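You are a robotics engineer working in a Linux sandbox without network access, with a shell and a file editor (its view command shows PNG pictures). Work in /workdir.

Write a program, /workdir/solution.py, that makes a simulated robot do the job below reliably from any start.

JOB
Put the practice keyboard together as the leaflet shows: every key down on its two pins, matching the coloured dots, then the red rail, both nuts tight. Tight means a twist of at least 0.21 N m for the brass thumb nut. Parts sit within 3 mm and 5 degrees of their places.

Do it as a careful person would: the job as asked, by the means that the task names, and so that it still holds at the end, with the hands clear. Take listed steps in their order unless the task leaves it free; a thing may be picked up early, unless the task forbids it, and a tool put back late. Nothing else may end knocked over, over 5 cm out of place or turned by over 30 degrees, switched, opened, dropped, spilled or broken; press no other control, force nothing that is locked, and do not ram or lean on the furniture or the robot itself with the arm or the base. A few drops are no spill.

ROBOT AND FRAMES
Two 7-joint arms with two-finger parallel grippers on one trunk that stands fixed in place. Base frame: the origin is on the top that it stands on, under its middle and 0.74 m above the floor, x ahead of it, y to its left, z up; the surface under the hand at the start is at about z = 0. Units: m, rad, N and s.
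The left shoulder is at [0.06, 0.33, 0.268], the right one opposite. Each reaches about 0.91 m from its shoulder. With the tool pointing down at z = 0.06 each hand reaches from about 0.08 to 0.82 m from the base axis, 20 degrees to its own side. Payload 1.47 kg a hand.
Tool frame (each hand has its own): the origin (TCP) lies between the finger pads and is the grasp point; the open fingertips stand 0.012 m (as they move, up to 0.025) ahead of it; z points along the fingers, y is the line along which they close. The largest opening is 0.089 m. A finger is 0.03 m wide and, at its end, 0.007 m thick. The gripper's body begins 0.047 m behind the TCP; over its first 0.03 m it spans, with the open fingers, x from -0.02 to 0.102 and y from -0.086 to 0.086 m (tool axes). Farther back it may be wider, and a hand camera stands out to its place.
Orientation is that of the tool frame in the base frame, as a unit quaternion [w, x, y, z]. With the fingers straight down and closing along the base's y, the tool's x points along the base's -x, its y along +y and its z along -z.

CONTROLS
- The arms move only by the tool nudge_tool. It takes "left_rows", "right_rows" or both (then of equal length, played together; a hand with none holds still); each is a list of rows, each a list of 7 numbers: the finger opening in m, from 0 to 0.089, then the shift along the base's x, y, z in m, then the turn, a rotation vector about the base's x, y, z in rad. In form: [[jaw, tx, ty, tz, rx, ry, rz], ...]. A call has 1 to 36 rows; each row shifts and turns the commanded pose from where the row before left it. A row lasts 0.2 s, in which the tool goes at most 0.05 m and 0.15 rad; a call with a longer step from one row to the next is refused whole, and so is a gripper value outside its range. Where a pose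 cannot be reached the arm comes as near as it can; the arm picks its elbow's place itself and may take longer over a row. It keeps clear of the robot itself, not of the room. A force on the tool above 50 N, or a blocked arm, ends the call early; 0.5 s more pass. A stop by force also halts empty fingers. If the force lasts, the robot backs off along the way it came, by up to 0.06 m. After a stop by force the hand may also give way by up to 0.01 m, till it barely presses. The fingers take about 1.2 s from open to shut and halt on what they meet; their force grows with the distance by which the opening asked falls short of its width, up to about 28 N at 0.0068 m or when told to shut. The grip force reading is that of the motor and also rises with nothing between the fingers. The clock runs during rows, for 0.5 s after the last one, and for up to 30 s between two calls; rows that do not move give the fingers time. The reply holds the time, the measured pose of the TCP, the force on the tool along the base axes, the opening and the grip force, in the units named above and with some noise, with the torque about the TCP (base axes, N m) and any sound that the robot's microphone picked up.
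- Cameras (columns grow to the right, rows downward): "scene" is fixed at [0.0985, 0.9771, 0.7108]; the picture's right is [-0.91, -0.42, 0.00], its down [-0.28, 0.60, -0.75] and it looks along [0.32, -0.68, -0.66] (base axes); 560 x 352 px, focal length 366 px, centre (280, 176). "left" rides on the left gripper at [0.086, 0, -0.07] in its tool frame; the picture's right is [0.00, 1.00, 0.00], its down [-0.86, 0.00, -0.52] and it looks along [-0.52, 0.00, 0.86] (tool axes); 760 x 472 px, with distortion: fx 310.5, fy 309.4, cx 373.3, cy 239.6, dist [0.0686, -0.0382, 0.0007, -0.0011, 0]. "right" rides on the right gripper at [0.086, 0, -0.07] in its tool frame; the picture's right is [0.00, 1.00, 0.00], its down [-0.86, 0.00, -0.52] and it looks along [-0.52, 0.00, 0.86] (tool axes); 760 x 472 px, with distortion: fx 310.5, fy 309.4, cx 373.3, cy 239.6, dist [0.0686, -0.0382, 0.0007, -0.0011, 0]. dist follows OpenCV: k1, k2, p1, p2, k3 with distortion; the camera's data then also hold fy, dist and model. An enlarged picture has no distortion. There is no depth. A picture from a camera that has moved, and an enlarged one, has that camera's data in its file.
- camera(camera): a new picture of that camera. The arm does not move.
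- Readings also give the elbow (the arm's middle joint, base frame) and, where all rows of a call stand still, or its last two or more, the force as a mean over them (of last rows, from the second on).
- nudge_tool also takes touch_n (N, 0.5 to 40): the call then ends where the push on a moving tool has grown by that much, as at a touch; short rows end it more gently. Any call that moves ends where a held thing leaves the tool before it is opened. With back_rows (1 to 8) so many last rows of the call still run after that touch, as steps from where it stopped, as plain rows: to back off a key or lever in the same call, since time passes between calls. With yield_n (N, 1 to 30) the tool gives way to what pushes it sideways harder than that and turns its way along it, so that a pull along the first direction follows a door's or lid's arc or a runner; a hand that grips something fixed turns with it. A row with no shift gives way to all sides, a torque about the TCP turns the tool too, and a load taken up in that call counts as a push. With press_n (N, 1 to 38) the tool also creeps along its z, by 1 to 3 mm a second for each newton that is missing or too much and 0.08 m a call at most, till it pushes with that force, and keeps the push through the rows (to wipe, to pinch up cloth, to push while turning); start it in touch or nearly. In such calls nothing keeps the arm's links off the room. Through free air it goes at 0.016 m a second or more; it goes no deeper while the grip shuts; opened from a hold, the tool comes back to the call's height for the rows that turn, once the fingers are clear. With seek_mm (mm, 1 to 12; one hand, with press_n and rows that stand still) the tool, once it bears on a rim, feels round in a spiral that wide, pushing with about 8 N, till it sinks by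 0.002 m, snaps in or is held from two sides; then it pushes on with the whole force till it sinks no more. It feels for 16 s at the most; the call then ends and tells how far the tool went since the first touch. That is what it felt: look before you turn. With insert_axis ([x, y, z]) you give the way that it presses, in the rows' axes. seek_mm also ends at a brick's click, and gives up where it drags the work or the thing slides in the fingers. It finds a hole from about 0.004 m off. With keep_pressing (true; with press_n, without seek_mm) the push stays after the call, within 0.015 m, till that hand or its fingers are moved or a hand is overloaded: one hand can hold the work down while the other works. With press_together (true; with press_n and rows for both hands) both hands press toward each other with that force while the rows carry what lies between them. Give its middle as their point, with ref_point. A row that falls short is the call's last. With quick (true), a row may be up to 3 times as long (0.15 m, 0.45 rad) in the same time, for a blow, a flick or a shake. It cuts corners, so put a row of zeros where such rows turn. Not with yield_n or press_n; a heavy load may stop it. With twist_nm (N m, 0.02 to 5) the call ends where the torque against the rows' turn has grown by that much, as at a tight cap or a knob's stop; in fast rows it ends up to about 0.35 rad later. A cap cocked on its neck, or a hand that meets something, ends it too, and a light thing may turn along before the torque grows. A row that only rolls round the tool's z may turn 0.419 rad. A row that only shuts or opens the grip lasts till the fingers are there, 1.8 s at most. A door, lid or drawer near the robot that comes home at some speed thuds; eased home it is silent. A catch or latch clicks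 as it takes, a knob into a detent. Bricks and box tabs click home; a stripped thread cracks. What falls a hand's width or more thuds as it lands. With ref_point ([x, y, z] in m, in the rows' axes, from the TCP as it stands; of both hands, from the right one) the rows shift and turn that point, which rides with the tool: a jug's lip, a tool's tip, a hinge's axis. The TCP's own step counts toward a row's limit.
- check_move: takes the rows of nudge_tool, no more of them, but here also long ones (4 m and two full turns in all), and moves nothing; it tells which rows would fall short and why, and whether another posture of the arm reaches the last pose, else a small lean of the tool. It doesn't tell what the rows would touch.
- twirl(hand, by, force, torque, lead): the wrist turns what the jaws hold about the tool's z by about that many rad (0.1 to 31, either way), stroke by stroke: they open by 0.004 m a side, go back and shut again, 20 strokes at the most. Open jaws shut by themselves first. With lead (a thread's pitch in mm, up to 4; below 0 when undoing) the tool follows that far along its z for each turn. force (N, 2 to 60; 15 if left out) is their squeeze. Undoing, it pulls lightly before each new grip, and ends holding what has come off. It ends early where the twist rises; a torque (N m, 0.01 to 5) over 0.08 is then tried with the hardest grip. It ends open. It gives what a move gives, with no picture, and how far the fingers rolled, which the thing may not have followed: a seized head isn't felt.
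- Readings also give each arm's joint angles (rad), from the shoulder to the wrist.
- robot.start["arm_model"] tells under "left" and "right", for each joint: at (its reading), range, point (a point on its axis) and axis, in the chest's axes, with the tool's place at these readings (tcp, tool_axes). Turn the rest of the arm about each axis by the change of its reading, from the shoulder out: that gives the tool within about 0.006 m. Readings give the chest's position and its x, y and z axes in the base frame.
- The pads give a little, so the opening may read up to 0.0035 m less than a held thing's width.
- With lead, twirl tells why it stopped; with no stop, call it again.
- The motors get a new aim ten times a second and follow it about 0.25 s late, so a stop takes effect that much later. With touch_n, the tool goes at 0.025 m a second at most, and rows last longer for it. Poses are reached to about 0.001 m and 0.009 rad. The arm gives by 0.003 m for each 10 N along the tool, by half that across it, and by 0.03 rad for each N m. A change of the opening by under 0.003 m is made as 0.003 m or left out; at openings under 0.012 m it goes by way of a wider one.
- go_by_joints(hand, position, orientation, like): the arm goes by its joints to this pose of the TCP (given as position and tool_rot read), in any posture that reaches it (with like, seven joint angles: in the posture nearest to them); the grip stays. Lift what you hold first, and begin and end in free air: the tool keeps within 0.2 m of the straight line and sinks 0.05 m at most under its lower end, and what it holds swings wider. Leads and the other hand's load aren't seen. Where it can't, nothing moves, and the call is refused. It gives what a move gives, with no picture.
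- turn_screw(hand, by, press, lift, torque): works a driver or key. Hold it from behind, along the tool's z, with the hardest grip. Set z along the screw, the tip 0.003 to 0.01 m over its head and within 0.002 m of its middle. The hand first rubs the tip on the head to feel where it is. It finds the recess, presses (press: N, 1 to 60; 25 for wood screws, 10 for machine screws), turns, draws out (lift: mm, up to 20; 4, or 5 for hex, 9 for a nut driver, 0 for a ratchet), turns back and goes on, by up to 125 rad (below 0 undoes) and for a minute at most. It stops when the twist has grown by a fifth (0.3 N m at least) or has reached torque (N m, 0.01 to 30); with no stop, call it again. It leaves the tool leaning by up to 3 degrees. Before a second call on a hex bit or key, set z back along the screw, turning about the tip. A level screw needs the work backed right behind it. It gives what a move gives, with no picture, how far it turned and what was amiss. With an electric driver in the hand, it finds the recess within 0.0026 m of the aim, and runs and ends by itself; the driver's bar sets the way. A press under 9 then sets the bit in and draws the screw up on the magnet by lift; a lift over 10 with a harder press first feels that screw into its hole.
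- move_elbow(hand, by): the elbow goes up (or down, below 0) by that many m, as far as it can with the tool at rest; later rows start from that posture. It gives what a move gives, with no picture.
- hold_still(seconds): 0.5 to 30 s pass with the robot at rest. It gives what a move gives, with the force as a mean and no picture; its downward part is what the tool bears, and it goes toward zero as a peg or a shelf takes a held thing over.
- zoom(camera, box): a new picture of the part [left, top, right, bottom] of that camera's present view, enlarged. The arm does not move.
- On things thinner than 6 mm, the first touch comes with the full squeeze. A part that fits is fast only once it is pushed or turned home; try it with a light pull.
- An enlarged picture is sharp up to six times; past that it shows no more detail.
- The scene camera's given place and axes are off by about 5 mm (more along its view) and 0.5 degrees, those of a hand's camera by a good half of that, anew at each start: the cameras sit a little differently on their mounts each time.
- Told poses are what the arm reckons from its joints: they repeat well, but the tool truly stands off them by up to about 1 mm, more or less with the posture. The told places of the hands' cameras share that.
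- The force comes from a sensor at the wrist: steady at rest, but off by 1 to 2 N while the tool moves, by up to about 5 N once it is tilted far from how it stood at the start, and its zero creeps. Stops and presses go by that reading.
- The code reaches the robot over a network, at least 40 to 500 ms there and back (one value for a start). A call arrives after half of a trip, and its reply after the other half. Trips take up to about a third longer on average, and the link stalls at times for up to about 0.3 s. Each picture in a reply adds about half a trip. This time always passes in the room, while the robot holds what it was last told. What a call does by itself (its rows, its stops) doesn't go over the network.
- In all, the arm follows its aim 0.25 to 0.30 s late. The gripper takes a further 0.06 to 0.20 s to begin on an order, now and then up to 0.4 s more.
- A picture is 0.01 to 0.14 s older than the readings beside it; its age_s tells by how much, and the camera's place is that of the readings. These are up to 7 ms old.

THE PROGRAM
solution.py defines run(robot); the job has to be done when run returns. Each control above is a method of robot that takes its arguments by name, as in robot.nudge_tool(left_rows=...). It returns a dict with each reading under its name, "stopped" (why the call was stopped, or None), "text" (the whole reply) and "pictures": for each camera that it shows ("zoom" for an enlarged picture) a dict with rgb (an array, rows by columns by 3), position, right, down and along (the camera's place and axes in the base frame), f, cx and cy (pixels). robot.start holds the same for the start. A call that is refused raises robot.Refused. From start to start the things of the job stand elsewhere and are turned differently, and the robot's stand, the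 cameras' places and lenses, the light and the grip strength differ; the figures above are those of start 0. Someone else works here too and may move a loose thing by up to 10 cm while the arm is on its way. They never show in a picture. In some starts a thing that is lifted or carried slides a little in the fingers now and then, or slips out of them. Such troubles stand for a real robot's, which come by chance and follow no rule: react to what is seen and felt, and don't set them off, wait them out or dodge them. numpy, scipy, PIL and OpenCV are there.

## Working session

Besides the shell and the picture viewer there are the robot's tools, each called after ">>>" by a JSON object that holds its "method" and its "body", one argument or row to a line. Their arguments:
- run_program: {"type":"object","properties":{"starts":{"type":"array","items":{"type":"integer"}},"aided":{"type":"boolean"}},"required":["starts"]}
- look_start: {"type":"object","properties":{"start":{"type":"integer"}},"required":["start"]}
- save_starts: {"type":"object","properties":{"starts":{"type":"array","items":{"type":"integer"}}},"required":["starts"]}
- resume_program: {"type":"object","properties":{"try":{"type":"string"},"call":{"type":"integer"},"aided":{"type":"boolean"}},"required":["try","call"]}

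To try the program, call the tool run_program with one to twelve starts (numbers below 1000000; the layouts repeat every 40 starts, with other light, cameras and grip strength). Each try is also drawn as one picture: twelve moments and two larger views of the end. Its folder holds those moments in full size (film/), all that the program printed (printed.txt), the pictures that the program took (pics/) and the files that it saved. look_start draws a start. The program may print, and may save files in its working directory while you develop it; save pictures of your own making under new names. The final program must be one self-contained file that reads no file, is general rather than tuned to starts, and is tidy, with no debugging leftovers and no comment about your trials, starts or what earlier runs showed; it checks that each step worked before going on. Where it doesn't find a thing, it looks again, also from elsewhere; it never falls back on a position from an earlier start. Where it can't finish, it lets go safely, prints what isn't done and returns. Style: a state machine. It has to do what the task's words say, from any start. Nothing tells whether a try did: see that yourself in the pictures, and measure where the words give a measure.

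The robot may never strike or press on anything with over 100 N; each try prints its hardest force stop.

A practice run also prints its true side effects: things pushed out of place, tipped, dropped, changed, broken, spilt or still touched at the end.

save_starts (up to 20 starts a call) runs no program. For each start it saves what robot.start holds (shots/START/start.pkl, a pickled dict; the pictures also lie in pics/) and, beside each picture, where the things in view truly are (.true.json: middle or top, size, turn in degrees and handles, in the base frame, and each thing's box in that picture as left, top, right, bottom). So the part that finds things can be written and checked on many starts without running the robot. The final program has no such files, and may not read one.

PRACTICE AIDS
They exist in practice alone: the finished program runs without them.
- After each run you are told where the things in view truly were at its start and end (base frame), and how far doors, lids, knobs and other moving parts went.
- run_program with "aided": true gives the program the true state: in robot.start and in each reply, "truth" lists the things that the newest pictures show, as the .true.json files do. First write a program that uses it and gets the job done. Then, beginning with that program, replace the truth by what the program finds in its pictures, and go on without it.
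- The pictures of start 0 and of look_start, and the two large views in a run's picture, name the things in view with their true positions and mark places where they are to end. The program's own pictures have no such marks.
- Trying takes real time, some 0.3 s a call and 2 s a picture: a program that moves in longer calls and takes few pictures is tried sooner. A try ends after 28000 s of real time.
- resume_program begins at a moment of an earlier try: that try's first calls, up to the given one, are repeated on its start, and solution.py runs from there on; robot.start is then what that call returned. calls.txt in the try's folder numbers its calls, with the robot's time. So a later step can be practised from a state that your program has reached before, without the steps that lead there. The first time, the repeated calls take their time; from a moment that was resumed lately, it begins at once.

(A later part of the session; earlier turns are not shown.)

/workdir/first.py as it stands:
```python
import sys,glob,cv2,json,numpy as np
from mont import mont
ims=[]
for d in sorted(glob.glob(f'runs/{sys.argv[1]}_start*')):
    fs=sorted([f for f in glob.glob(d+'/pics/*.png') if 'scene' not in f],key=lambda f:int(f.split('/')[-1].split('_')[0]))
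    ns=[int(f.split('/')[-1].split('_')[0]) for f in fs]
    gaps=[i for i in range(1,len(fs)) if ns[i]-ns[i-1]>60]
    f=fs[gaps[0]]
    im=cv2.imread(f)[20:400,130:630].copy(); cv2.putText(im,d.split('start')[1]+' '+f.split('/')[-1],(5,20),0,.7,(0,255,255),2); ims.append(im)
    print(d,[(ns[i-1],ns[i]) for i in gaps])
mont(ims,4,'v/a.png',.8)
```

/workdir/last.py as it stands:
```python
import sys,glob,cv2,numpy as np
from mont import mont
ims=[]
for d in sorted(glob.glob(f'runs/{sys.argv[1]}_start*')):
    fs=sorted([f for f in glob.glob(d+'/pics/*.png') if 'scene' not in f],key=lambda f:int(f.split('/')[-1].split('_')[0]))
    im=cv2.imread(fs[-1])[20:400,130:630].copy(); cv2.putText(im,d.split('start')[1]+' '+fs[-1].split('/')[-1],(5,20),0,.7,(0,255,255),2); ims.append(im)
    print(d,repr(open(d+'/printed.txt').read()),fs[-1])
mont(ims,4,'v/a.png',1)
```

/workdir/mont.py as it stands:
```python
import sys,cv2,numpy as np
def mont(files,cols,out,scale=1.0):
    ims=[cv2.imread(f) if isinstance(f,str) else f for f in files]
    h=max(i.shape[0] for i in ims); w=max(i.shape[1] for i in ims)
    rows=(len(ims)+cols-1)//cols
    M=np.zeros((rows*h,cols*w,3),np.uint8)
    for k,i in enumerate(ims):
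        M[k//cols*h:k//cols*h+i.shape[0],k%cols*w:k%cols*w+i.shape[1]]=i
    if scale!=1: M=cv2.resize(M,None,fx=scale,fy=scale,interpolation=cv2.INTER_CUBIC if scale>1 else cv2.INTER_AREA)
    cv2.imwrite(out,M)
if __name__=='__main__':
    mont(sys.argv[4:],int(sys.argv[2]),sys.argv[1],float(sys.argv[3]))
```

>>> {"method": "run_program", "body": {
  "starts": [256,240,230,231,232,233,234,235,236,237]
}}

```text
start 256: the program ran to its end; ended at 1493 s after 737 calls; force stops 0; side effects: none; picture: runs/078_start256/film.png
truly, at the start (base frame, m): key frame middle [0.414, 0.094, 0.042], turned -86.0 degrees; white c key middle [0.472, -0.22, 0.011], turned -94.0 degrees; white d key middle [0.39, 0.33, 0.011], turned -90.0 degrees; white e key middle [0.411, -0.076, 0.011], turned 91.0 degrees; white f key middle [0.433, -0.285, 0.011], turned -92.0 degrees; white g key middle [0.209, 0.427, 0.011], turned -96.0 degrees; white a key middle [0.481, -0.159, 0.011], turned -85.0 degrees; white b key middle [0.369, 0.5, 0.011], turned -90.0 degrees; white top c key middle [0.161, 0.16, 0.011], turned -2.0 degrees; black key middle [0.383, 0.252, 0.017], turned -90.0 degrees; black key middle [0.416, 0.365, 0.017], turned -88.0 degrees; black key middle [0.383, 0.583, 0.017], turned -87.0 degrees; black key middle [0.218, -0.188, 0.017], turned -15.0 degrees; black key middle [0.522, -0.365, 0.017], turned 77.0 degrees; key stop rail middle [0.224, 0.099, 0.007], turned -87.0 degrees; brass thumb nut middle [0.224, 0.282, 0.008], turned -68.0 degrees
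truly, at the end (base frame, m): key frame middle [0.414, 0.094, 0.042], turned -86.0 degrees; white c key middle [0.414, 0.176, 0.042], turned -86.0 degrees; white d key middle [0.415, 0.153, 0.042], turned -86.0 degrees; white e key middle [0.418, 0.13, 0.042], turned -86.0 degrees; white f key middle [0.419, 0.106, 0.042], turned -86.0 degrees; white g key middle [0.42, 0.083, 0.042], turned -86.0 degrees; white a key middle [0.422, 0.059, 0.042], turned -86.0 degrees; white b key middle [0.423, 0.036, 0.042], turned -86.0 degrees; white top c key middle [0.425, 0.013, 0.042], turned -86.0 degrees; black key middle [0.441, 0.141, 0.048], turned -86.0 degrees; black key middle [0.439, 0.169, 0.048], turned -86.0 degrees; black key middle [0.445, 0.1, 0.048], turned -86.0 degrees; black key middle [0.448, 0.046, 0.048], turned -86.0 degrees; black key middle [0.446, 0.073, 0.048], turned -86.0 degrees; key stop rail middle [0.494, 0.1, 0.064], turned -86.0 degrees; brass thumb nut middle [0.501, -0.004, 0.079], turned 6.0 degrees

start 240: the program ran to its end; ended at 1362 s after 652 calls; force stops 0; side effects: none; picture: runs/078_start240/film.png
truly, at the start (base frame, m): key frame middle [0.411, 0.094, 0.042], turned -94.0 degrees; white c key middle [0.483, -0.362, 0.011], turned 99.0 degrees; white d key middle [0.375, 0.324, 0.011], turned -89.0 degrees; white e key middle [0.382, -0.067, 0.011], turned -90.0 degrees; white f key middle [0.42, -0.282, 0.011], turned -88.0 degrees; white g key middle [0.39, 0.244, 0.011], turned -90.0 degrees; white a key middle [0.386, -0.165, 0.011], turned -91.0 degrees; white b key middle [0.302, 0.547, 0.011], turned -115.0 degrees; white top c key middle [0.39, 0.425, 0.011], turned -90.0 degrees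; black key middle [0.398, 0.278, 0.017], turned -91.0 degrees; black key middle [0.367, 0.373, 0.017], turned -92.0 degrees; black key middle [0.416, 0.458, 0.017], turned -90.0 degrees; black key middle [0.462, -0.109, 0.017], turned -89.0 degrees; black key middle [0.188, -0.209, 0.017], turned 94.0 degrees; key stop rail middle [0.177, 0.101, 0.007], turned 88.0 degrees; brass thumb nut middle [0.133, 0.146, 0.008], turned -93.0 degrees
truly, at the end (base frame, m): key frame middle [0.412, 0.094, 0.042], turned -94.0 degrees; white c key middle [0.423, 0.176, 0.042], turned -93.0 degrees; white d key middle [0.421, 0.152, 0.042], turned -94.0 degrees; white e key middle [0.42, 0.129, 0.042], turned -94.0 degrees; white f key middle [0.418, 0.105, 0.042], turned -94.0 degrees; white g key middle [0.416, 0.082, 0.042], turned -94.0 degrees; white a key middle [0.415, 0.058, 0.042], turned -94.0 degrees; white b key middle [0.413, 0.035, 0.042], turned -94.0 degrees; white top c key middle [0.412, 0.012, 0.042], turned -94.0 degrees; black key middle [0.447, 0.164, 0.048], turned -94.0 degrees; black key middle [0.445, 0.137, 0.048], turned -93.0 degrees; black key middle [0.442, 0.096, 0.048], turned -93.0 degrees; black key middle [0.442, 0.069, 0.048], turned -93.0 degrees; black key middle [0.439, 0.042, 0.048], turned -94.0 degrees; key stop rail middle [0.492, 0.09, 0.064], turned 86.0 degrees; brass thumb nut middle [0.485, -0.015, 0.079], turned 31.0 degrees

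start 230: the program ran to its end; ended at 1351 s after 697 calls; force stops 0; side effects: none; picture: runs/078_start230/film.png
truly, at the start (base frame, m): key frame middle [0.434, -0.012, 0.042], turned -94.0 degrees; white c key middle [0.407, -0.303, 0.011], turned -90.0 degrees; white d key middle [0.361, 0.207, 0.011], turned -83.0 degrees; white e key middle [0.377, -0.168, 0.011], turned -90.0 degrees; white f key middle [0.408, -0.398, 0.011], turned -90.0 degrees; white g key middle [0.374, 0.146, 0.011], turned -93.0 degrees; white a key middle [0.379, -0.249, 0.011], turned -91.0 degrees; white b key middle [0.316, 0.447, 0.011], turned 93.0 degrees; white top c key middle [0.325, 0.317, 0.011], turned -87.0 degrees; black key middle [0.118, 0.115, 0.017], turned -21.0 degrees; black key middle [0.407, 0.262, 0.017], turned -92.0 degrees; black key middle [0.403, 0.393, 0.017], turned -90.0 degrees; black key middle [0.415, -0.207, 0.017], turned -90.0 degrees; black key middle [0.396, -0.354, 0.017], turned -85.0 degrees; key stop rail middle [0.205, -0.05, 0.007], turned -90.0 degrees; brass thumb nut middle [0.184, 0.255, 0.008], turned -174.0 degrees
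truly, at the end (base frame, m): key frame middle [0.434, -0.012, 0.042], turned -94.0 degrees; white c key middle [0.445, 0.07, 0.042], turned -94.0 degrees; white d key middle [0.443, 0.046, 0.042], turned -94.0 degrees; white e key middle [0.442, 0.023, 0.042], turned -94.0 degrees; white f key middle [0.44, 0.0, 0.042], turned -94.0 degrees; white g key middle [0.438, -0.024, 0.042], turned -94.0 degrees; white a key middle [0.438, -0.048, 0.042], turned -94.0 degrees; white b key middle [0.436, -0.071, 0.042], turned -94.0 degrees; white top c key middle [0.434, -0.094, 0.042], turned -94.0 degrees; black key middle [0.462, -0.064, 0.048], turned -94.0 degrees; black key middle [0.469, 0.059, 0.048], turned -94.0 degrees; black key middle [0.468, 0.031, 0.048], turned -94.0 degrees; black key middle [0.465, -0.01, 0.048], turned -93.0 degrees; black key middle [0.463, -0.038, 0.048], turned -94.0 degrees; key stop rail middle [0.514, -0.017, 0.064], turned -94.0 degrees; brass thumb nut middle [0.507, -0.121, 0.079], turned 39.0 degrees

start 231: the program ran to its end; ended at 1400 s after 642 calls; force stops 0; side effects: none; picture: runs/078_start231/film.png
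truly, at the start (base frame, m): key frame middle [0.441, -0.016, 0.042], turned -93.0 degrees; white c key middle [0.373, -0.293, 0.011], turned -89.0 degrees; white d key middle [0.39, 0.23, 0.011], turned -90.0 degrees; white e key middle [0.39, -0.164, 0.011], turned -90.0 degrees; white f key middle [0.39, -0.384, 0.011], turned -90.0 degrees; white g key middle [0.383, 0.144, 0.011], turned -89.0 degrees; white a key middle [0.367, -0.242, 0.011], turned -91.0 degrees; white b key middle [0.392, 0.404, 0.011], turned -90.0 degrees; white top c key middle [0.372, 0.484, 0.011], turned -107.0 degrees; black key middle [0.409, 0.186, 0.017], turned -93.0 degrees; black key middle [0.277, 0.312, 0.017], turned -82.0 degrees; black key middle [0.409, 0.367, 0.017], turned -88.0 degrees; black key middle [0.415, -0.207, 0.017], turned -90.0 degrees; black key middle [0.354, -0.345, 0.017], turned -87.0 degrees; key stop rail middle [0.173, 0.139, 0.007], turned -73.0 degrees; brass thumb nut middle [0.151, -0.13, 0.008], turned 62.0 degrees
truly, at the end (base frame, m): key frame middle [0.441, -0.016, 0.042], turned -93.0 degrees; white c key middle [0.451, 0.066, 0.042], turned -93.0 degrees; white d key middle [0.45, 0.042, 0.042], turned -93.0 degrees; white e key middle [0.449, 0.019, 0.042], turned -93.0 degrees; white f key middle [0.447, -0.004, 0.042], turned -93.0 degrees; white g key middle [0.446, -0.028, 0.042], turned -93.0 degrees; white a key middle [0.445, -0.051, 0.042], turned -93.0 degrees; white b key middle [0.444, -0.075, 0.042], turned -93.0 degrees; white top c key middle [0.443, -0.098, 0.042], turned -93.0 degrees; black key middle [0.475, 0.056, 0.048], turned -93.0 degrees; black key middle [0.471, -0.067, 0.048], turned -92.0 degrees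; black key middle [0.474, 0.027, 0.048], turned -93.0 degrees; black key middle [0.472, -0.014, 0.048], turned -93.0 degrees; black key middle [0.471, -0.04, 0.048], turned -93.0 degrees; key stop rail middle [0.522, -0.02, 0.064], turned -93.0 degrees; brass thumb nut middle [0.526, 0.084, 0.079], turned -174.0 degrees

start 232: the program ran to its end; ended at 1419 s after 697 calls; force stops 0; side effects: none; picture: runs/078_start232/film.png
truly, at the start (base frame, m): key frame middle [0.352, 0.148, 0.042], turned -88.0 degrees; white c key middle [0.34, -0.148, 0.011], turned -90.0 degrees; white d key middle [0.321, 0.384, 0.011], turned -92.0 degrees; white e key middle [0.327, -0.018, 0.011], turned -87.0 degrees; white f key middle [0.422, -0.257, 0.011], turned -99.0 degrees; white g key middle [0.34, 0.294, 0.011], turned -90.0 degrees; white a key middle [0.291, -0.098, 0.011], turned 94.0 degrees; white b key middle [0.169, 0.597, 0.011], turned -105.0 degrees; white top c key middle [0.325, 0.466, 0.011], turned -88.0 degrees; black key middle [0.268, 0.343, 0.017], turned -90.0 degrees; black key middle [0.366, 0.423, 0.017], turned -90.0 degrees; black key middle [0.349, 0.523, 0.017], turned -93.0 degrees; black key middle [0.365, -0.057, 0.017], turned -90.0 degrees; black key middle [0.404, -0.194, 0.017], turned -89.0 degrees; key stop rail middle [0.165, 0.134, 0.007], turned -90.0 degrees; leaflet middle [0.589, 0.495, 0.133], turned -90.0 degrees
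truly, at the end (base frame, m): key frame middle [0.351, 0.148, 0.042], turned -88.0 degrees; white c key middle [0.354, 0.231, 0.042], turned -88.0 degrees; white d key middle [0.355, 0.208, 0.042], turned -87.0 degrees; white e key middle [0.356, 0.184, 0.042], turned -88.0 degrees; white f key middle [0.357, 0.16, 0.042], turned -88.0 degrees; white g key middle [0.357, 0.137, 0.042], turned -88.0 degrees; white a key middle [0.358, 0.114, 0.042], turned -88.0 degrees; white b key middle [0.359, 0.09, 0.042], turned -87.0 degrees; white top c key middle [0.36, 0.066, 0.042], turned -88.0 degrees; black key middle [0.382, 0.153, 0.048], turned -87.0 degrees; black key middle [0.379, 0.222, 0.048], turned -88.0 degrees; black key middle [0.381, 0.194, 0.048], turned -88.0 degrees; black key middle [0.384, 0.126, 0.048], turned -87.0 degrees; black key middle [0.384, 0.099, 0.048], turned -88.0 degrees; key stop rail middle [0.432, 0.152, 0.064], turned -88.0 degrees; brass thumb nut middle [0.435, 0.048, 0.079], turned -151.0 degrees

start 233: the program ran to its end; ended at 1339 s after 684 calls; force stops 0; side effects: none; picture: runs/078_start233/film.png
truly, at the start (base frame, m): key frame middle [0.442, 0.14, 0.042], turned -92.0 degrees; white c key middle [0.39, -0.148, 0.011], turned -90.0 degrees; white d key middle [0.383, 0.375, 0.011], turned -89.0 degrees; white e key middle [0.353, -0.019, 0.011], turned -85.0 degrees; white f key middle [0.436, -0.267, 0.011], turned 84.0 degrees; white g key middle [0.39, 0.294, 0.011], turned -90.0 degrees; white a key middle [0.322, -0.085, 0.011], turned 88.0 degrees; white b key middle [0.29, 0.611, 0.011], turned -58.0 degrees; white top c key middle [0.39, 0.465, 0.011], turned -90.0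 degrees; black key middle [0.416, 0.337, 0.017], turned -90.0 degrees; black key middle [0.395, 0.429, 0.017], turned -88.0 degrees; black key middle [0.416, 0.508, 0.017], turned -90.0 degrees; black key middle [0.11, -0.085, 0.017], turned -16.0 degrees; black key middle [0.419, -0.211, 0.017], turned -88.0 degrees; key stop rail middle [0.223, 0.149, 0.007], turned -98.0 degrees; brass thumb nut middle [0.104, 0.152, 0.008], turned 169.0 degrees
truly, at the end (base frame, m): key frame middle [0.442, 0.14, 0.042], turned -92.0 degrees; white c key middle [0.451, 0.222, 0.042], turned -92.0 degrees; white d key middle [0.449, 0.199, 0.042], turned -92.0 degrees; white e key middle [0.449, 0.175, 0.042], turned -92.0 degrees; white f key middle [0.447, 0.152, 0.042], turned -92.0 degrees; white g key middle [0.447, 0.128, 0.042], turned -92.0 degrees; white a key middle [0.446, 0.105, 0.042], turned -92.0 degrees; white b key middle [0.446, 0.081, 0.042], turned -92.0 degrees; white top c key middle [0.444, 0.058, 0.042], turned -92.0 degrees; black key middle [0.475, 0.212, 0.048], turned -92.0 degrees; black key middle [0.475, 0.183, 0.048], turned -92.0 degrees; black key middle [0.472, 0.142, 0.048], turned -92.0 degrees; black key middle [0.47, 0.088, 0.048], turned -92.0 degrees; black key middle [0.472, 0.116, 0.048], turned -92.0 degrees; key stop rail middle [0.522, 0.138, 0.064], turned -92.0 degrees; brass thumb nut middle [0.518, 0.033, 0.079], turned -115.0 degrees

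start 234: the program ran to its end; ended at 1640 s after 692 calls; force stops 0; side effects: none; picture: runs/078_start234/film.png
truly, at the start (base frame, m): key frame middle [0.441, -0.005, 0.042], turned -90.0 degrees; white c key middle [0.428, -0.306, 0.011], turned -90.0 degrees; white d key middle [0.391, 0.232, 0.011], turned -87.0 degrees; white e key middle [0.381, -0.167, 0.011], turned -92.0 degrees; white f key middle [0.488, -0.42, 0.011], turned 106.0 degrees; white g key middle [0.39, 0.144, 0.011], turned -90.0 degrees; white a key middle [0.373, -0.254, 0.011], turned 95.0 degrees; white b key middle [0.311, 0.426, 0.011], turned -99.0 degrees; white top c key middle [0.378, 0.316, 0.011], turned -93.0 degrees; black key middle [0.416, 0.187, 0.017], turned -90.0 degrees; black key middle [0.416, 0.273, 0.017], turned -90.0 degrees; black key middle [0.4, 0.364, 0.017], turned -93.0 degrees; black key middle [0.415, -0.207, 0.017], turned -90.0 degrees; black key middle [0.415, -0.341, 0.017], turned -90.0 degrees; key stop rail middle [0.193, -0.062, 0.007], turned -86.0 degrees; brass thumb nut middle [0.188, 0.201, 0.008], turned 154.0 degrees
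truly, at the end (base frame, m): key frame middle [0.442, -0.004, 0.042], turned -90.0 degrees; white c key middle [0.447, 0.078, 0.042], turned -89.0 degrees; white d key middle [0.446, 0.054, 0.042], turned -89.0 degrees; white e key middle [0.447, 0.031, 0.042], turned -89.0 degrees; white f key middle [0.447, 0.008, 0.042], turned -89.0 degrees; white g key middle [0.447, -0.016, 0.042], turned -90.0 degrees; white a key middle [0.447, -0.04, 0.042], turned -89.0 degrees; white b key middle [0.448, -0.063, 0.042], turned -90.0 degrees; white top c key middle [0.447, -0.087, 0.042], turned -89.0 degrees; black key middle [0.471, 0.068, 0.048], turned -89.0 degrees; black key middle [0.471, 0.041, 0.048], turned -90.0 degrees; black key middle [0.473, -0.054, 0.048], turned -89.0 degrees; black key middle [0.472, -0.001, 0.048], turned -90.0 degrees; black key middle [0.472, -0.028, 0.048], turned -89.0 degrees; key stop rail middle [0.521, -0.004, 0.064], turned -89.0 degrees; brass thumb nut middle [0.521, 0.1, 0.079], turned 163.0 degrees

start 235: the program ran to its end; ended at 1573 s after 759 calls; force stops 0; side effects: none; picture: runs/078_start235/film.png
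truly, at the start (base frame, m): key frame middle [0.414, 0.186, 0.042], turned -91.0 degrees; white c key middle [0.358, -0.126, 0.011], turned -91.0 degrees; white d key middle [0.215, 0.428, 0.011], turned -89.0 degrees; white e key middle [0.399, 0.03, 0.011], turned -89.0 degrees; white f key middle [0.555, -0.217, 0.011], turned 92.0 degrees; white g key middle [0.348, 0.337, 0.011], turned -91.0 degrees; white a key middle [0.459, -0.078, 0.011], turned -92.0 degrees; white b key middle [0.254, 0.611, 0.011], turned -92.0 degrees; white top c key middle [0.39, 0.515, 0.011], turned -90.0 degrees; black key middle [0.416, 0.387, 0.017], turned -90.0 degrees; black key middle [0.327, 0.703, 0.017], turned 100.0 degrees; black key middle [0.383, 0.566, 0.017], turned -91.0 degrees; black key middle [0.448, -0.027, 0.017], turned -90.0 degrees; black key middle [0.113, -0.092, 0.017], turned 8.0 degrees; key stop rail middle [0.133, 0.158, 0.007], turned 126.0 degrees; brass thumb nut middle [0.424, 0.442, 0.008], turned -115.0 degrees
truly, at the end (base frame, m): key frame middle [0.411, 0.174, 0.042], turned -93.0 degrees; white c key middle [0.421, 0.256, 0.042], turned -93.0 degrees; white d key middle [0.42, 0.232, 0.042], turned -93.0 degrees; white e key middle [0.419, 0.209, 0.042], turned -93.0 degrees; white f key middle [0.417, 0.186, 0.042], turned -93.0 degrees; white g key middle [0.416, 0.162, 0.042], turned -93.0 degrees; white a key middle [0.415, 0.138, 0.042], turned -93.0 degrees; white b key middle [0.414, 0.115, 0.042], turned -93.0 degrees; white top c key middle [0.412, 0.092, 0.042], turned -93.0 degrees; black key middle [0.445, 0.245, 0.048], turned -93.0 degrees; black key middle [0.443, 0.176, 0.048], turned -93.0 degrees; black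 key middle [0.445, 0.216, 0.048], turned -93.0 degrees; black key middle [0.441, 0.148, 0.048], turned -94.0 degrees; black key middle [0.439, 0.122, 0.048], turned -94.0 degrees; key stop rail middle [0.492, 0.17, 0.064], turned -93.0 degrees; brass thumb nut middle [0.497, 0.273, 0.079], turned -146.0 degrees
While fitting white key top C, a part has slipped out of the left hand.
While fitting red rail, a part has slipped out of the left hand.

start 236: the program ran to its end; ended at 2925 s after 1197 calls; force stops 0; side effects: none; picture: runs/078_start236/film.png
truly, at the start (base frame, m): key frame middle [0.412, 0.38, 0.042], turned -91.0 degrees; white c key middle [0.41, 0.106, 0.011], turned -90.0 degrees; white d key middle [0.39, 0.63, 0.011], turned -90.0 degrees; white e key middle [0.375, 0.237, 0.011], turned -90.0 degrees; white f key middle [0.525, -0.049, 0.011], turned 86.0 degrees; white g key middle [0.39, 0.544, 0.011], turned -90.0 degrees; white a key middle [0.395, 0.15, 0.011], turned -88.0 degrees; white b key middle [0.323, 0.858, 0.011], turned -81.0 degrees; white top c key middle [0.395, 0.673, 0.011], turned -91.0 degrees; black key middle [0.416, 0.587, 0.017], turned -90.0 degrees; black key middle [0.377, 0.791, 0.017], turned -93.0 degrees; black key middle [0.351, 0.737, 0.017], turned -86.0 degrees; black key middle [0.437, 0.197, 0.017], turned -87.0 degrees; black key middle [0.451, 0.026, 0.017], turned -86.0 degrees; key stop rail middle [0.092, 0.506, 0.007], turned -69.0 degrees; brass thumb nut middle [0.223, 0.585, 0.008], turned 174.0 degrees
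truly, at the end (base frame, m): key frame middle [0.412, 0.38, 0.042], turned -91.0 degrees; white c key middle [0.42, 0.463, 0.042], turned -91.0 degrees; white d key middle [0.419, 0.439, 0.042], turned -91.0 degrees; white e key middle [0.418, 0.416, 0.042], turned -91.0 degrees; white f key middle [0.417, 0.392, 0.042], turned -92.0 degrees; white g key middle [0.417, 0.368, 0.042], turned -91.0 degrees; white a key middle [0.417, 0.345, 0.042], turned -91.0 degrees; white b key middle [0.417, 0.322, 0.042], turned -91.0 degrees; white top c key middle [0.416, 0.298, 0.042], turned -91.0 degrees; black key middle [0.444, 0.453, 0.048], turned -91.0 degrees; black key middle [0.442, 0.33, 0.048], turned -91.0 degrees; black key middle [0.442, 0.356, 0.048], turned -91.0 degrees; black key middle [0.444, 0.425, 0.048], turned -91.0 degrees; black key middle [0.443, 0.383, 0.048], turned -91.0 degrees; key stop rail middle [0.492, 0.379, 0.064], turned -91.0 degrees; brass thumb nut middle [0.495, 0.482, 0.079], turned -90.0 degrees
While fitting white key top C, a part has slipped out of the left hand.
While fitting black key 3, a part has slipped out of the left hand.
While fitting black key 3, a part has slipped out of the left hand.
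While fitting thumb nut 1, a part has slipped out of the left hand.

start 237: the program ran to its end; ended at 1696 s after 757 calls; force stops 0; side effects: none; picture: runs/078_start237/film.png
truly, at the start (base frame, m): key frame middle [0.394, -0.006, 0.042], turned -88.0 degrees; white c key middle [0.451, -0.298, 0.011], turned -86.0 degrees; white d key middle [0.39, 0.23, 0.011], turned -90.0 degrees; white e key middle [0.36, -0.204, 0.011], turned -92.0 degrees; white f key middle [0.39, -0.384, 0.011], turned -90.0 degrees; white g key middle [0.39, 0.144, 0.011], turned -90.0 degrees; white a key middle [0.39, -0.25, 0.011], turned -90.0 degrees; white b key middle [0.37, 0.433, 0.011], turned -100.0 degrees; white top c key middle [0.39, 0.315, 0.011], turned -90.0 degrees; black key middle [0.416, 0.187, 0.017], turned -90.0 degrees; black key middle [0.416, 0.273, 0.017], turned -90.0 degrees; black key middle [0.392, 0.355, 0.017], turned -90.0 degrees; black key middle [0.517, -0.45, 0.017], turned 83.0 degrees; black key middle [0.432, -0.348, 0.017], turned -92.0 degrees; key stop rail middle [0.123, -0.022, 0.007], turned 97.0 degrees; brass thumb nut middle [0.133, 0.232, 0.008], turned 37.0 degrees
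truly, at the end (base frame, m): key frame middle [0.394, -0.005, 0.042], turned -88.0 degrees; white c key middle [0.396, 0.077, 0.042], turned -87.0 degrees; white d key middle [0.398, 0.054, 0.042], turned -88.0 degrees; white e key middle [0.398, 0.03, 0.042], turned -88.0 degrees; white f key middle [0.399, 0.007, 0.042], turned -88.0 degrees; white g key middle [0.4, -0.017, 0.042], turned -87.0 degrees; white a key middle [0.4, -0.041, 0.042], turned -88.0 degrees; white b key middle [0.402, -0.064, 0.042], turned -88.0 degrees; white top c key middle [0.402, -0.088, 0.042], turned -88.0 degrees; black key middle [0.422, 0.069, 0.048], turned -88.0 degrees; black key middle [0.423, 0.041, 0.048], turned -88.0 degrees; black key middle [0.427, -0.054, 0.048], turned -88.0 degrees; black key middle [0.426, -0.027, 0.048], turned -87.0 degrees; black key middle [0.425, -0.001, 0.048], turned -88.0 degrees; key stop rail middle [0.474, -0.003, 0.064], turned -88.0 degrees; brass thumb nut middle [0.478, -0.106, 0.079], turned -101.0 degrees
While fitting black key 2, a part has slipped out of the left hand.
```

```bash
cd /workdir && cmp solution.py final_077.py && python3 last.py 078 && cp v/a.png v/last078.png && python3 first.py 078 && cp v/a.png v/first078.png; grep -n "^TIGHT\|^PRESS" solution.py
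```

```text
runs/078_start230 '' runs/078_start230/pics/754_right.png
runs/078_start231 '' runs/078_start231/pics/700_right.png
runs/078_start232 '' runs/078_start232/pics/753_left.png
runs/078_start233 '' runs/078_start233/pics/738_left.png
runs/078_start234 '' runs/078_start234/pics/753_right.png
runs/078_start235 'While fitting white key top C, a part has slipped out of the left hand.\nWhile fitting red rail, a part has slipped out of the left hand.\n' runs/078_start235/pics/815_left.png
runs/078_start236 'While fitting white key top C, a part has slipped out of the left hand.\nWhile fitting black key 3, a part has slipped out of the left hand.\nWhile fitting black key 3, a part has slipped out of the left hand.\nWhile fitting thumb nut 1, a part has slipped out of the left hand.\n' runs/078_start236/pics/1262_left.png
runs/078_start237 'While fitting black key 2, a part has slipped out of the left hand.\n' runs/078_start237/pics/817_right.png
runs/078_start240 '' runs/078_start240/pics/708_right.png
runs/078_start256 '' runs/078_start256/pics/796_right.png
runs/078_start230 [(494, 619), (654, 754)]
runs/078_start231 [(480, 581), (600, 700)]
runs/078_start232 [(487, 600), (651, 753)]
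runs/078_start233 [(491, 600), (619, 738)]
runs/078_start234 [(504, 609), (648, 753)]
runs/078_start235 [(586, 702), (718, 815)]
runs/078_start236 [(951, 1117), (1149, 1262)]
runs/078_start237 [(578, 678), (718, 817)]
runs/078_start240 [(482, 591), (613, 708)]
runs/078_start256 [(562, 671), (700, 796)]
828:PRESS = 39.0            # N with which the fingertips bear on a thing to turn it
```

View /workdir/v/last078.png

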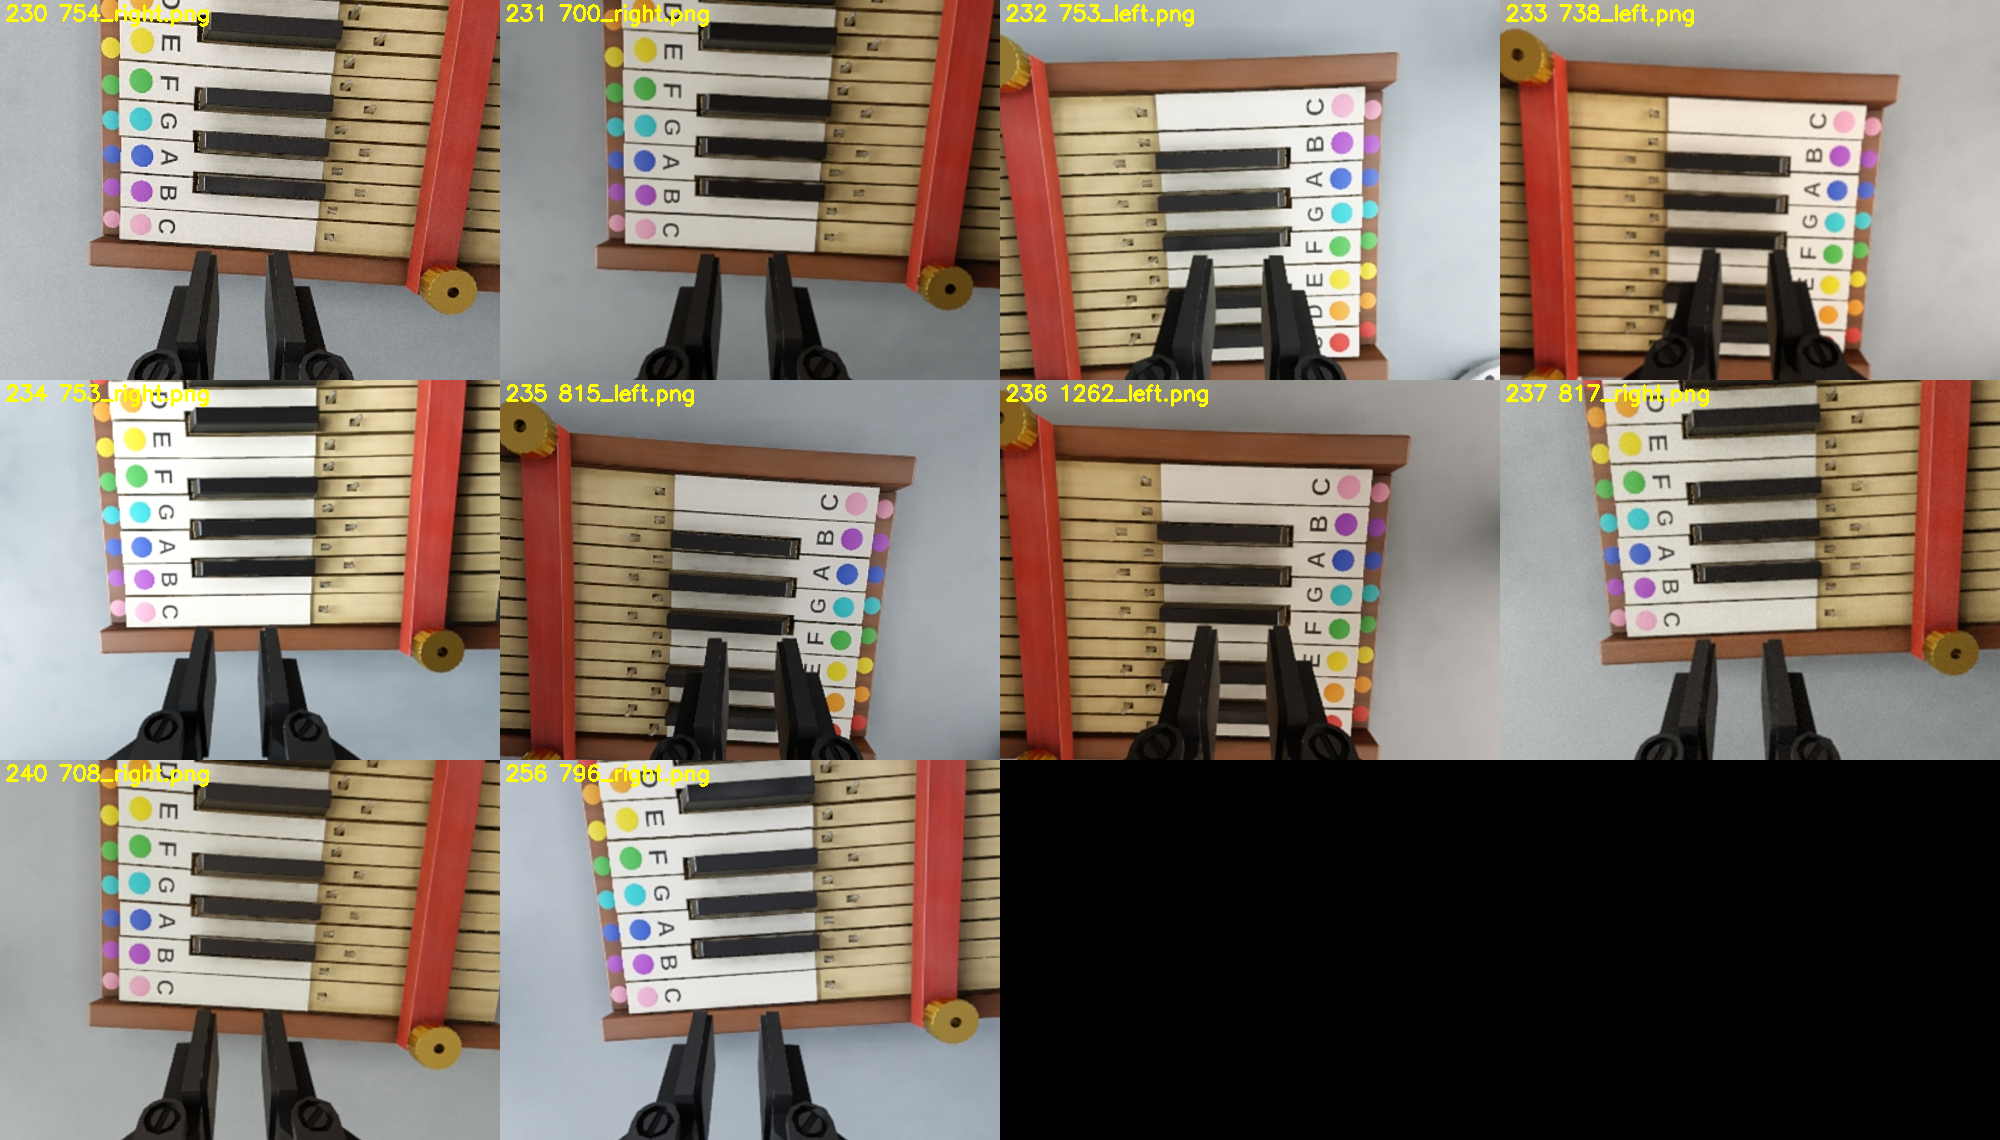

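View /workdir/v/first078.png

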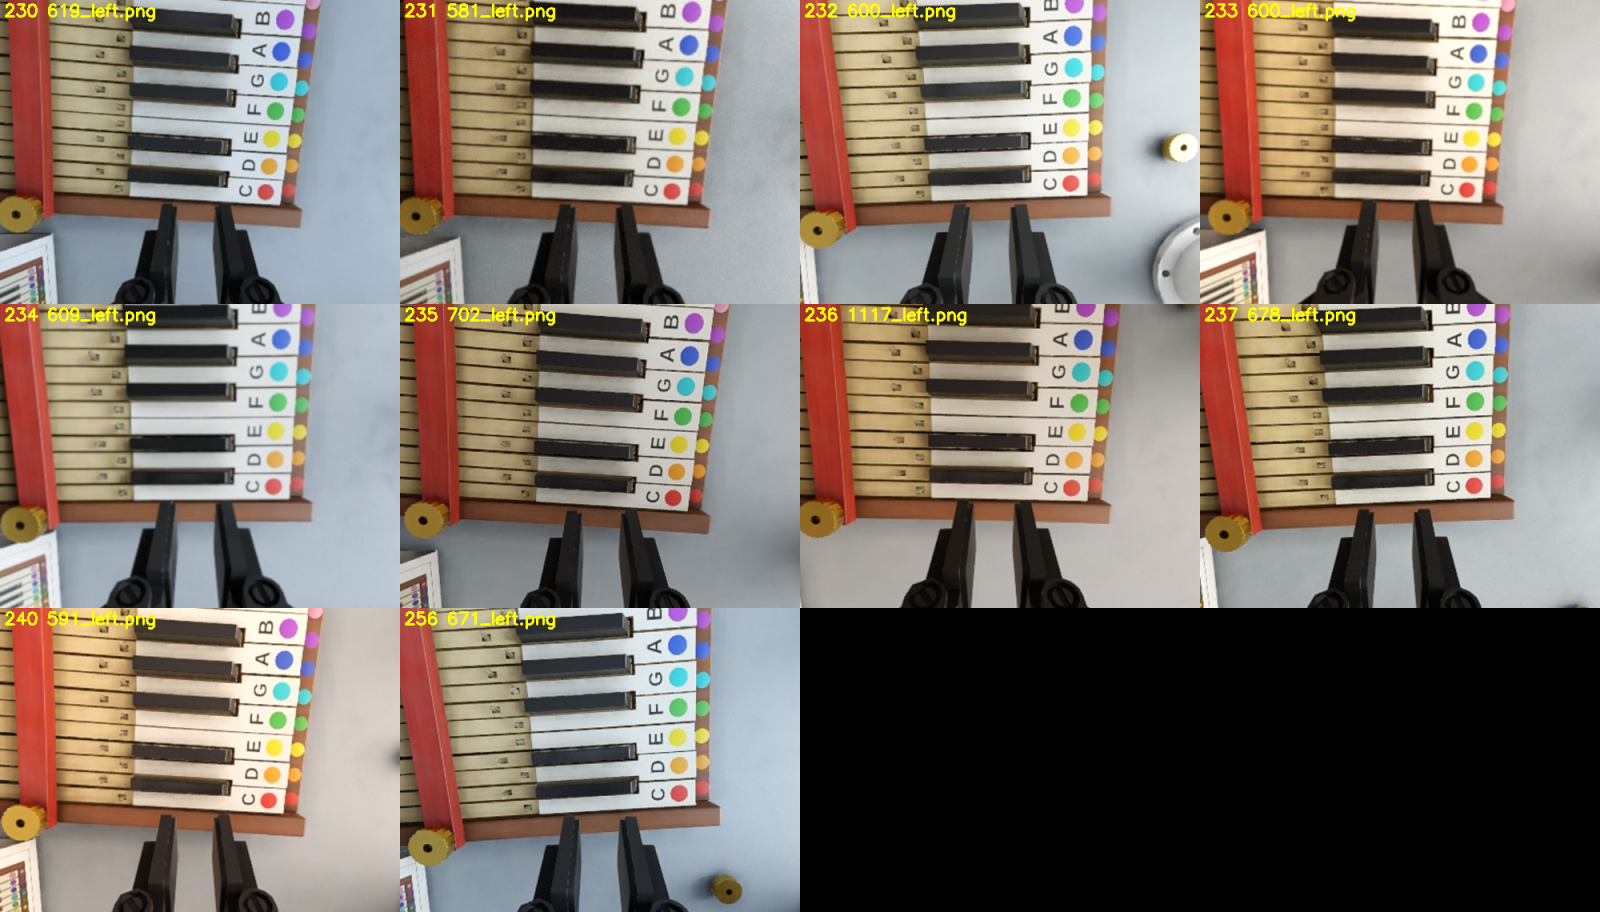

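View /workdir/runs/078_start235/film.png

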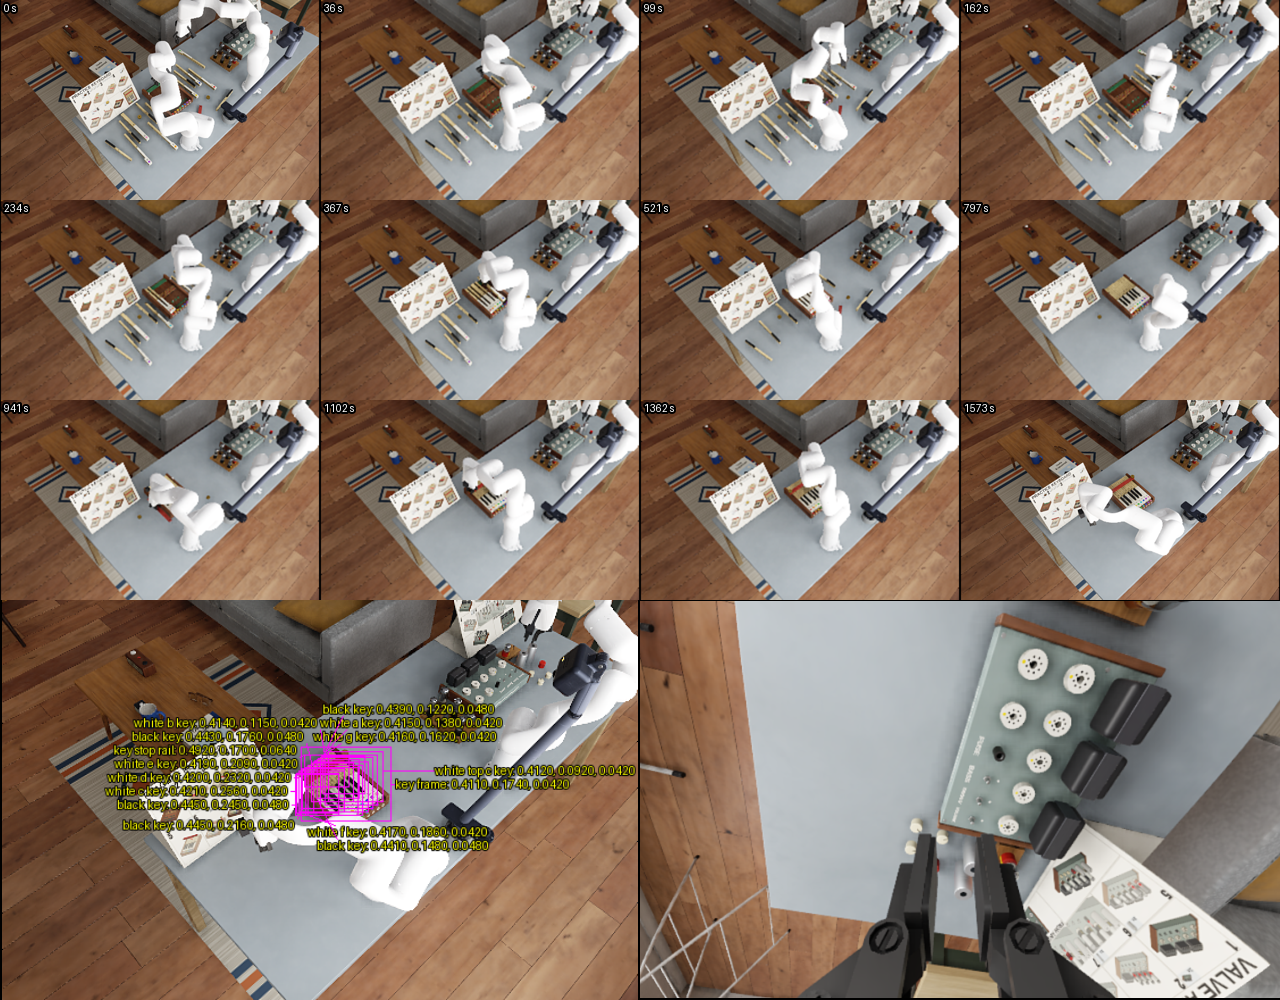

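View /workdir/runs/078_start236/film.png

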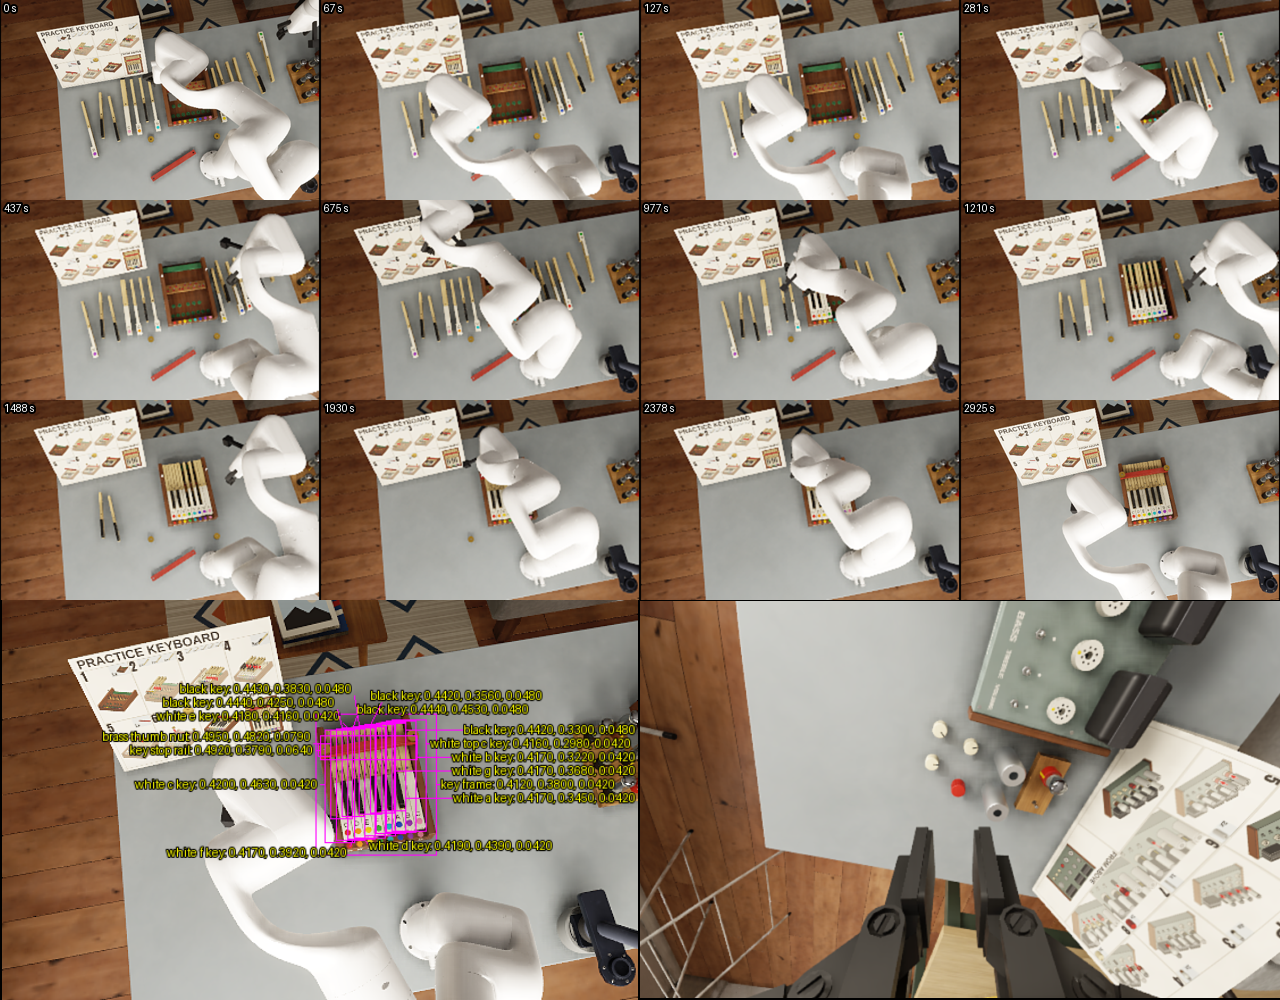

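```bash
cd /workdir && cmp solution.py runs/078_start237/solution.py && cmp solution.py runs/077_start220/solution.py && echo same-as-run; grep -n "TIGHT\b" solution.py; grep -n "^import\|^from" solution.py; grep -n "print(" solution.py; grep -n -i "trial\|earlier run\|start [0-9]\|truth\|debug\|todo\|\.pkl\|np\.load\|imread\| open(" solution.py; python3 -m pyflakes solution.py 2>&1 | head; sed -n 1,30p solution.py; sed -n 2116,2164p solution.py
```

```text
same-as-run
1293:SNUG, TIGHT = 0.26, 0.24    # N m: the twist that ends a stroke, and that held at rest. The job asks for 0.21
2080:        tight = arm.reply["stopped"] and arm.wring(TIGHT)
7:import itertools
8:from collections import Counter
9:from contextlib import suppress
10:from dataclasses import dataclass
11:from enum import Enum, auto
12:from functools import lru_cache
14:import cv2
15:import numpy as np
16:from scipy import ndimage
17:from scipy.optimize import least_squares
18:from scipy.spatial.transform import Rotation
213:    def footprint(self, where):
1651:        outline = np.vstack([SHAPES[kind].footprint(lying), gripper[gripper[:, 2] < 0.09]])
2122:            print(f"While fitting {self.step.name}, a part has slipped out of the {arm.name} hand.")
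2157:            print("A hand could not be moved clear.")
2160:                print(f"Not done: {step.name}")
python3.13: No module named pyflakes
"""Assembles the practice keyboard: white keys, black keys, stop rail, thumb nuts.

Parts are located by fitting their outlines to the hand cameras' pictures. Each
one is measured again in the fingers, in the same picture as the frame, before
it is lowered on its pins. `Assembly` at the end of the file is the state machine.
"""
import itertools
from collections import Counter
from contextlib import suppress
from dataclasses import dataclass
from enum import Enum, auto
from functools import lru_cache

import cv2
import numpy as np
from scipy import ndimage
from scipy.optimize import least_squares
from scipy.spatial.transform import Rotation

MM = 1e-3


# ---------------------------------------------------------------- poses

def pose(position=(0, 0, 0), yaw=0.0, pitch=0.0, roll=0.0):
    """A 4x4 transform from a position and turns about z, then y, then x."""
    out = np.eye(4)
    out[:3, :3] = Rotation.from_euler("ZYX", [yaw, pitch, roll]).as_matrix()
    out[:3, 3] = position
    return out

    def recover(self):
        """After a move that was stopped or a part that is not where it was: backs off and takes stock."""
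        arm = self.arm
        arm.grip(arm.jaw)
        if self.held is not None and not self.holds_part():
            print(f"While fitting {self.step.name}, a part has slipped out of the {arm.name} hand.")
            self.leads.append(apply(arm.hand @ self.held, SHAPES[self.plan.part.kind].middle))
            self.held = None
            self.placed = self.plan.seat is not None and self.step.kind != "nut" and self.in_frame(self.leads[-1])
        if self.held is None:
            arm.grip(min(max(arm.opening + 0.004, 0.015), OPEN))
        with suppress(Halted):
            arm.rise_to(np.clip(arm.aim[2, 3] + 0.03, CARRY_HEIGHT, HIGH), 0.02)
            if arm.aim[0, 3] < OPEN_X - 0.01:
                arm.leave_posts(arm.aim[2, 3])
        self.use(arm)
        arm.unwind(self.load())
        if self.held is not None:
            return State.SHIFT if self.plan.seat is None or self.visits[State.RECOVER] % 2 == 0 else State.CARRY
        if self.placed:
            return State.INSPECT
        if self.screw is not None:
            return State.SPIN
        if not all(arm.calibrated for arm in self.arms):
            return State.ORIENT
        return State.SURVEY if self.field is None else State.CHOOSE

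    def finish(self):
        """Puts down what is still held, takes the hands away and tells what is not done."""
        for _ in range(4):
            try:
                if self.held is not None and self.holds_part():
                    self.shift()
                for arm in self.arms:
                    self.park(arm)
                break
            except (Halted, self.robot.Refused):
                with suppress(Halted, self.robot.Refused):
                    self.recover()
        else:
            print("A hand could not be moved clear.")
        for step in self.steps:
            if not step.fitted:
                print(f"Not done: {step.name}")


def run(robot):
    Assembly(robot).run()
```

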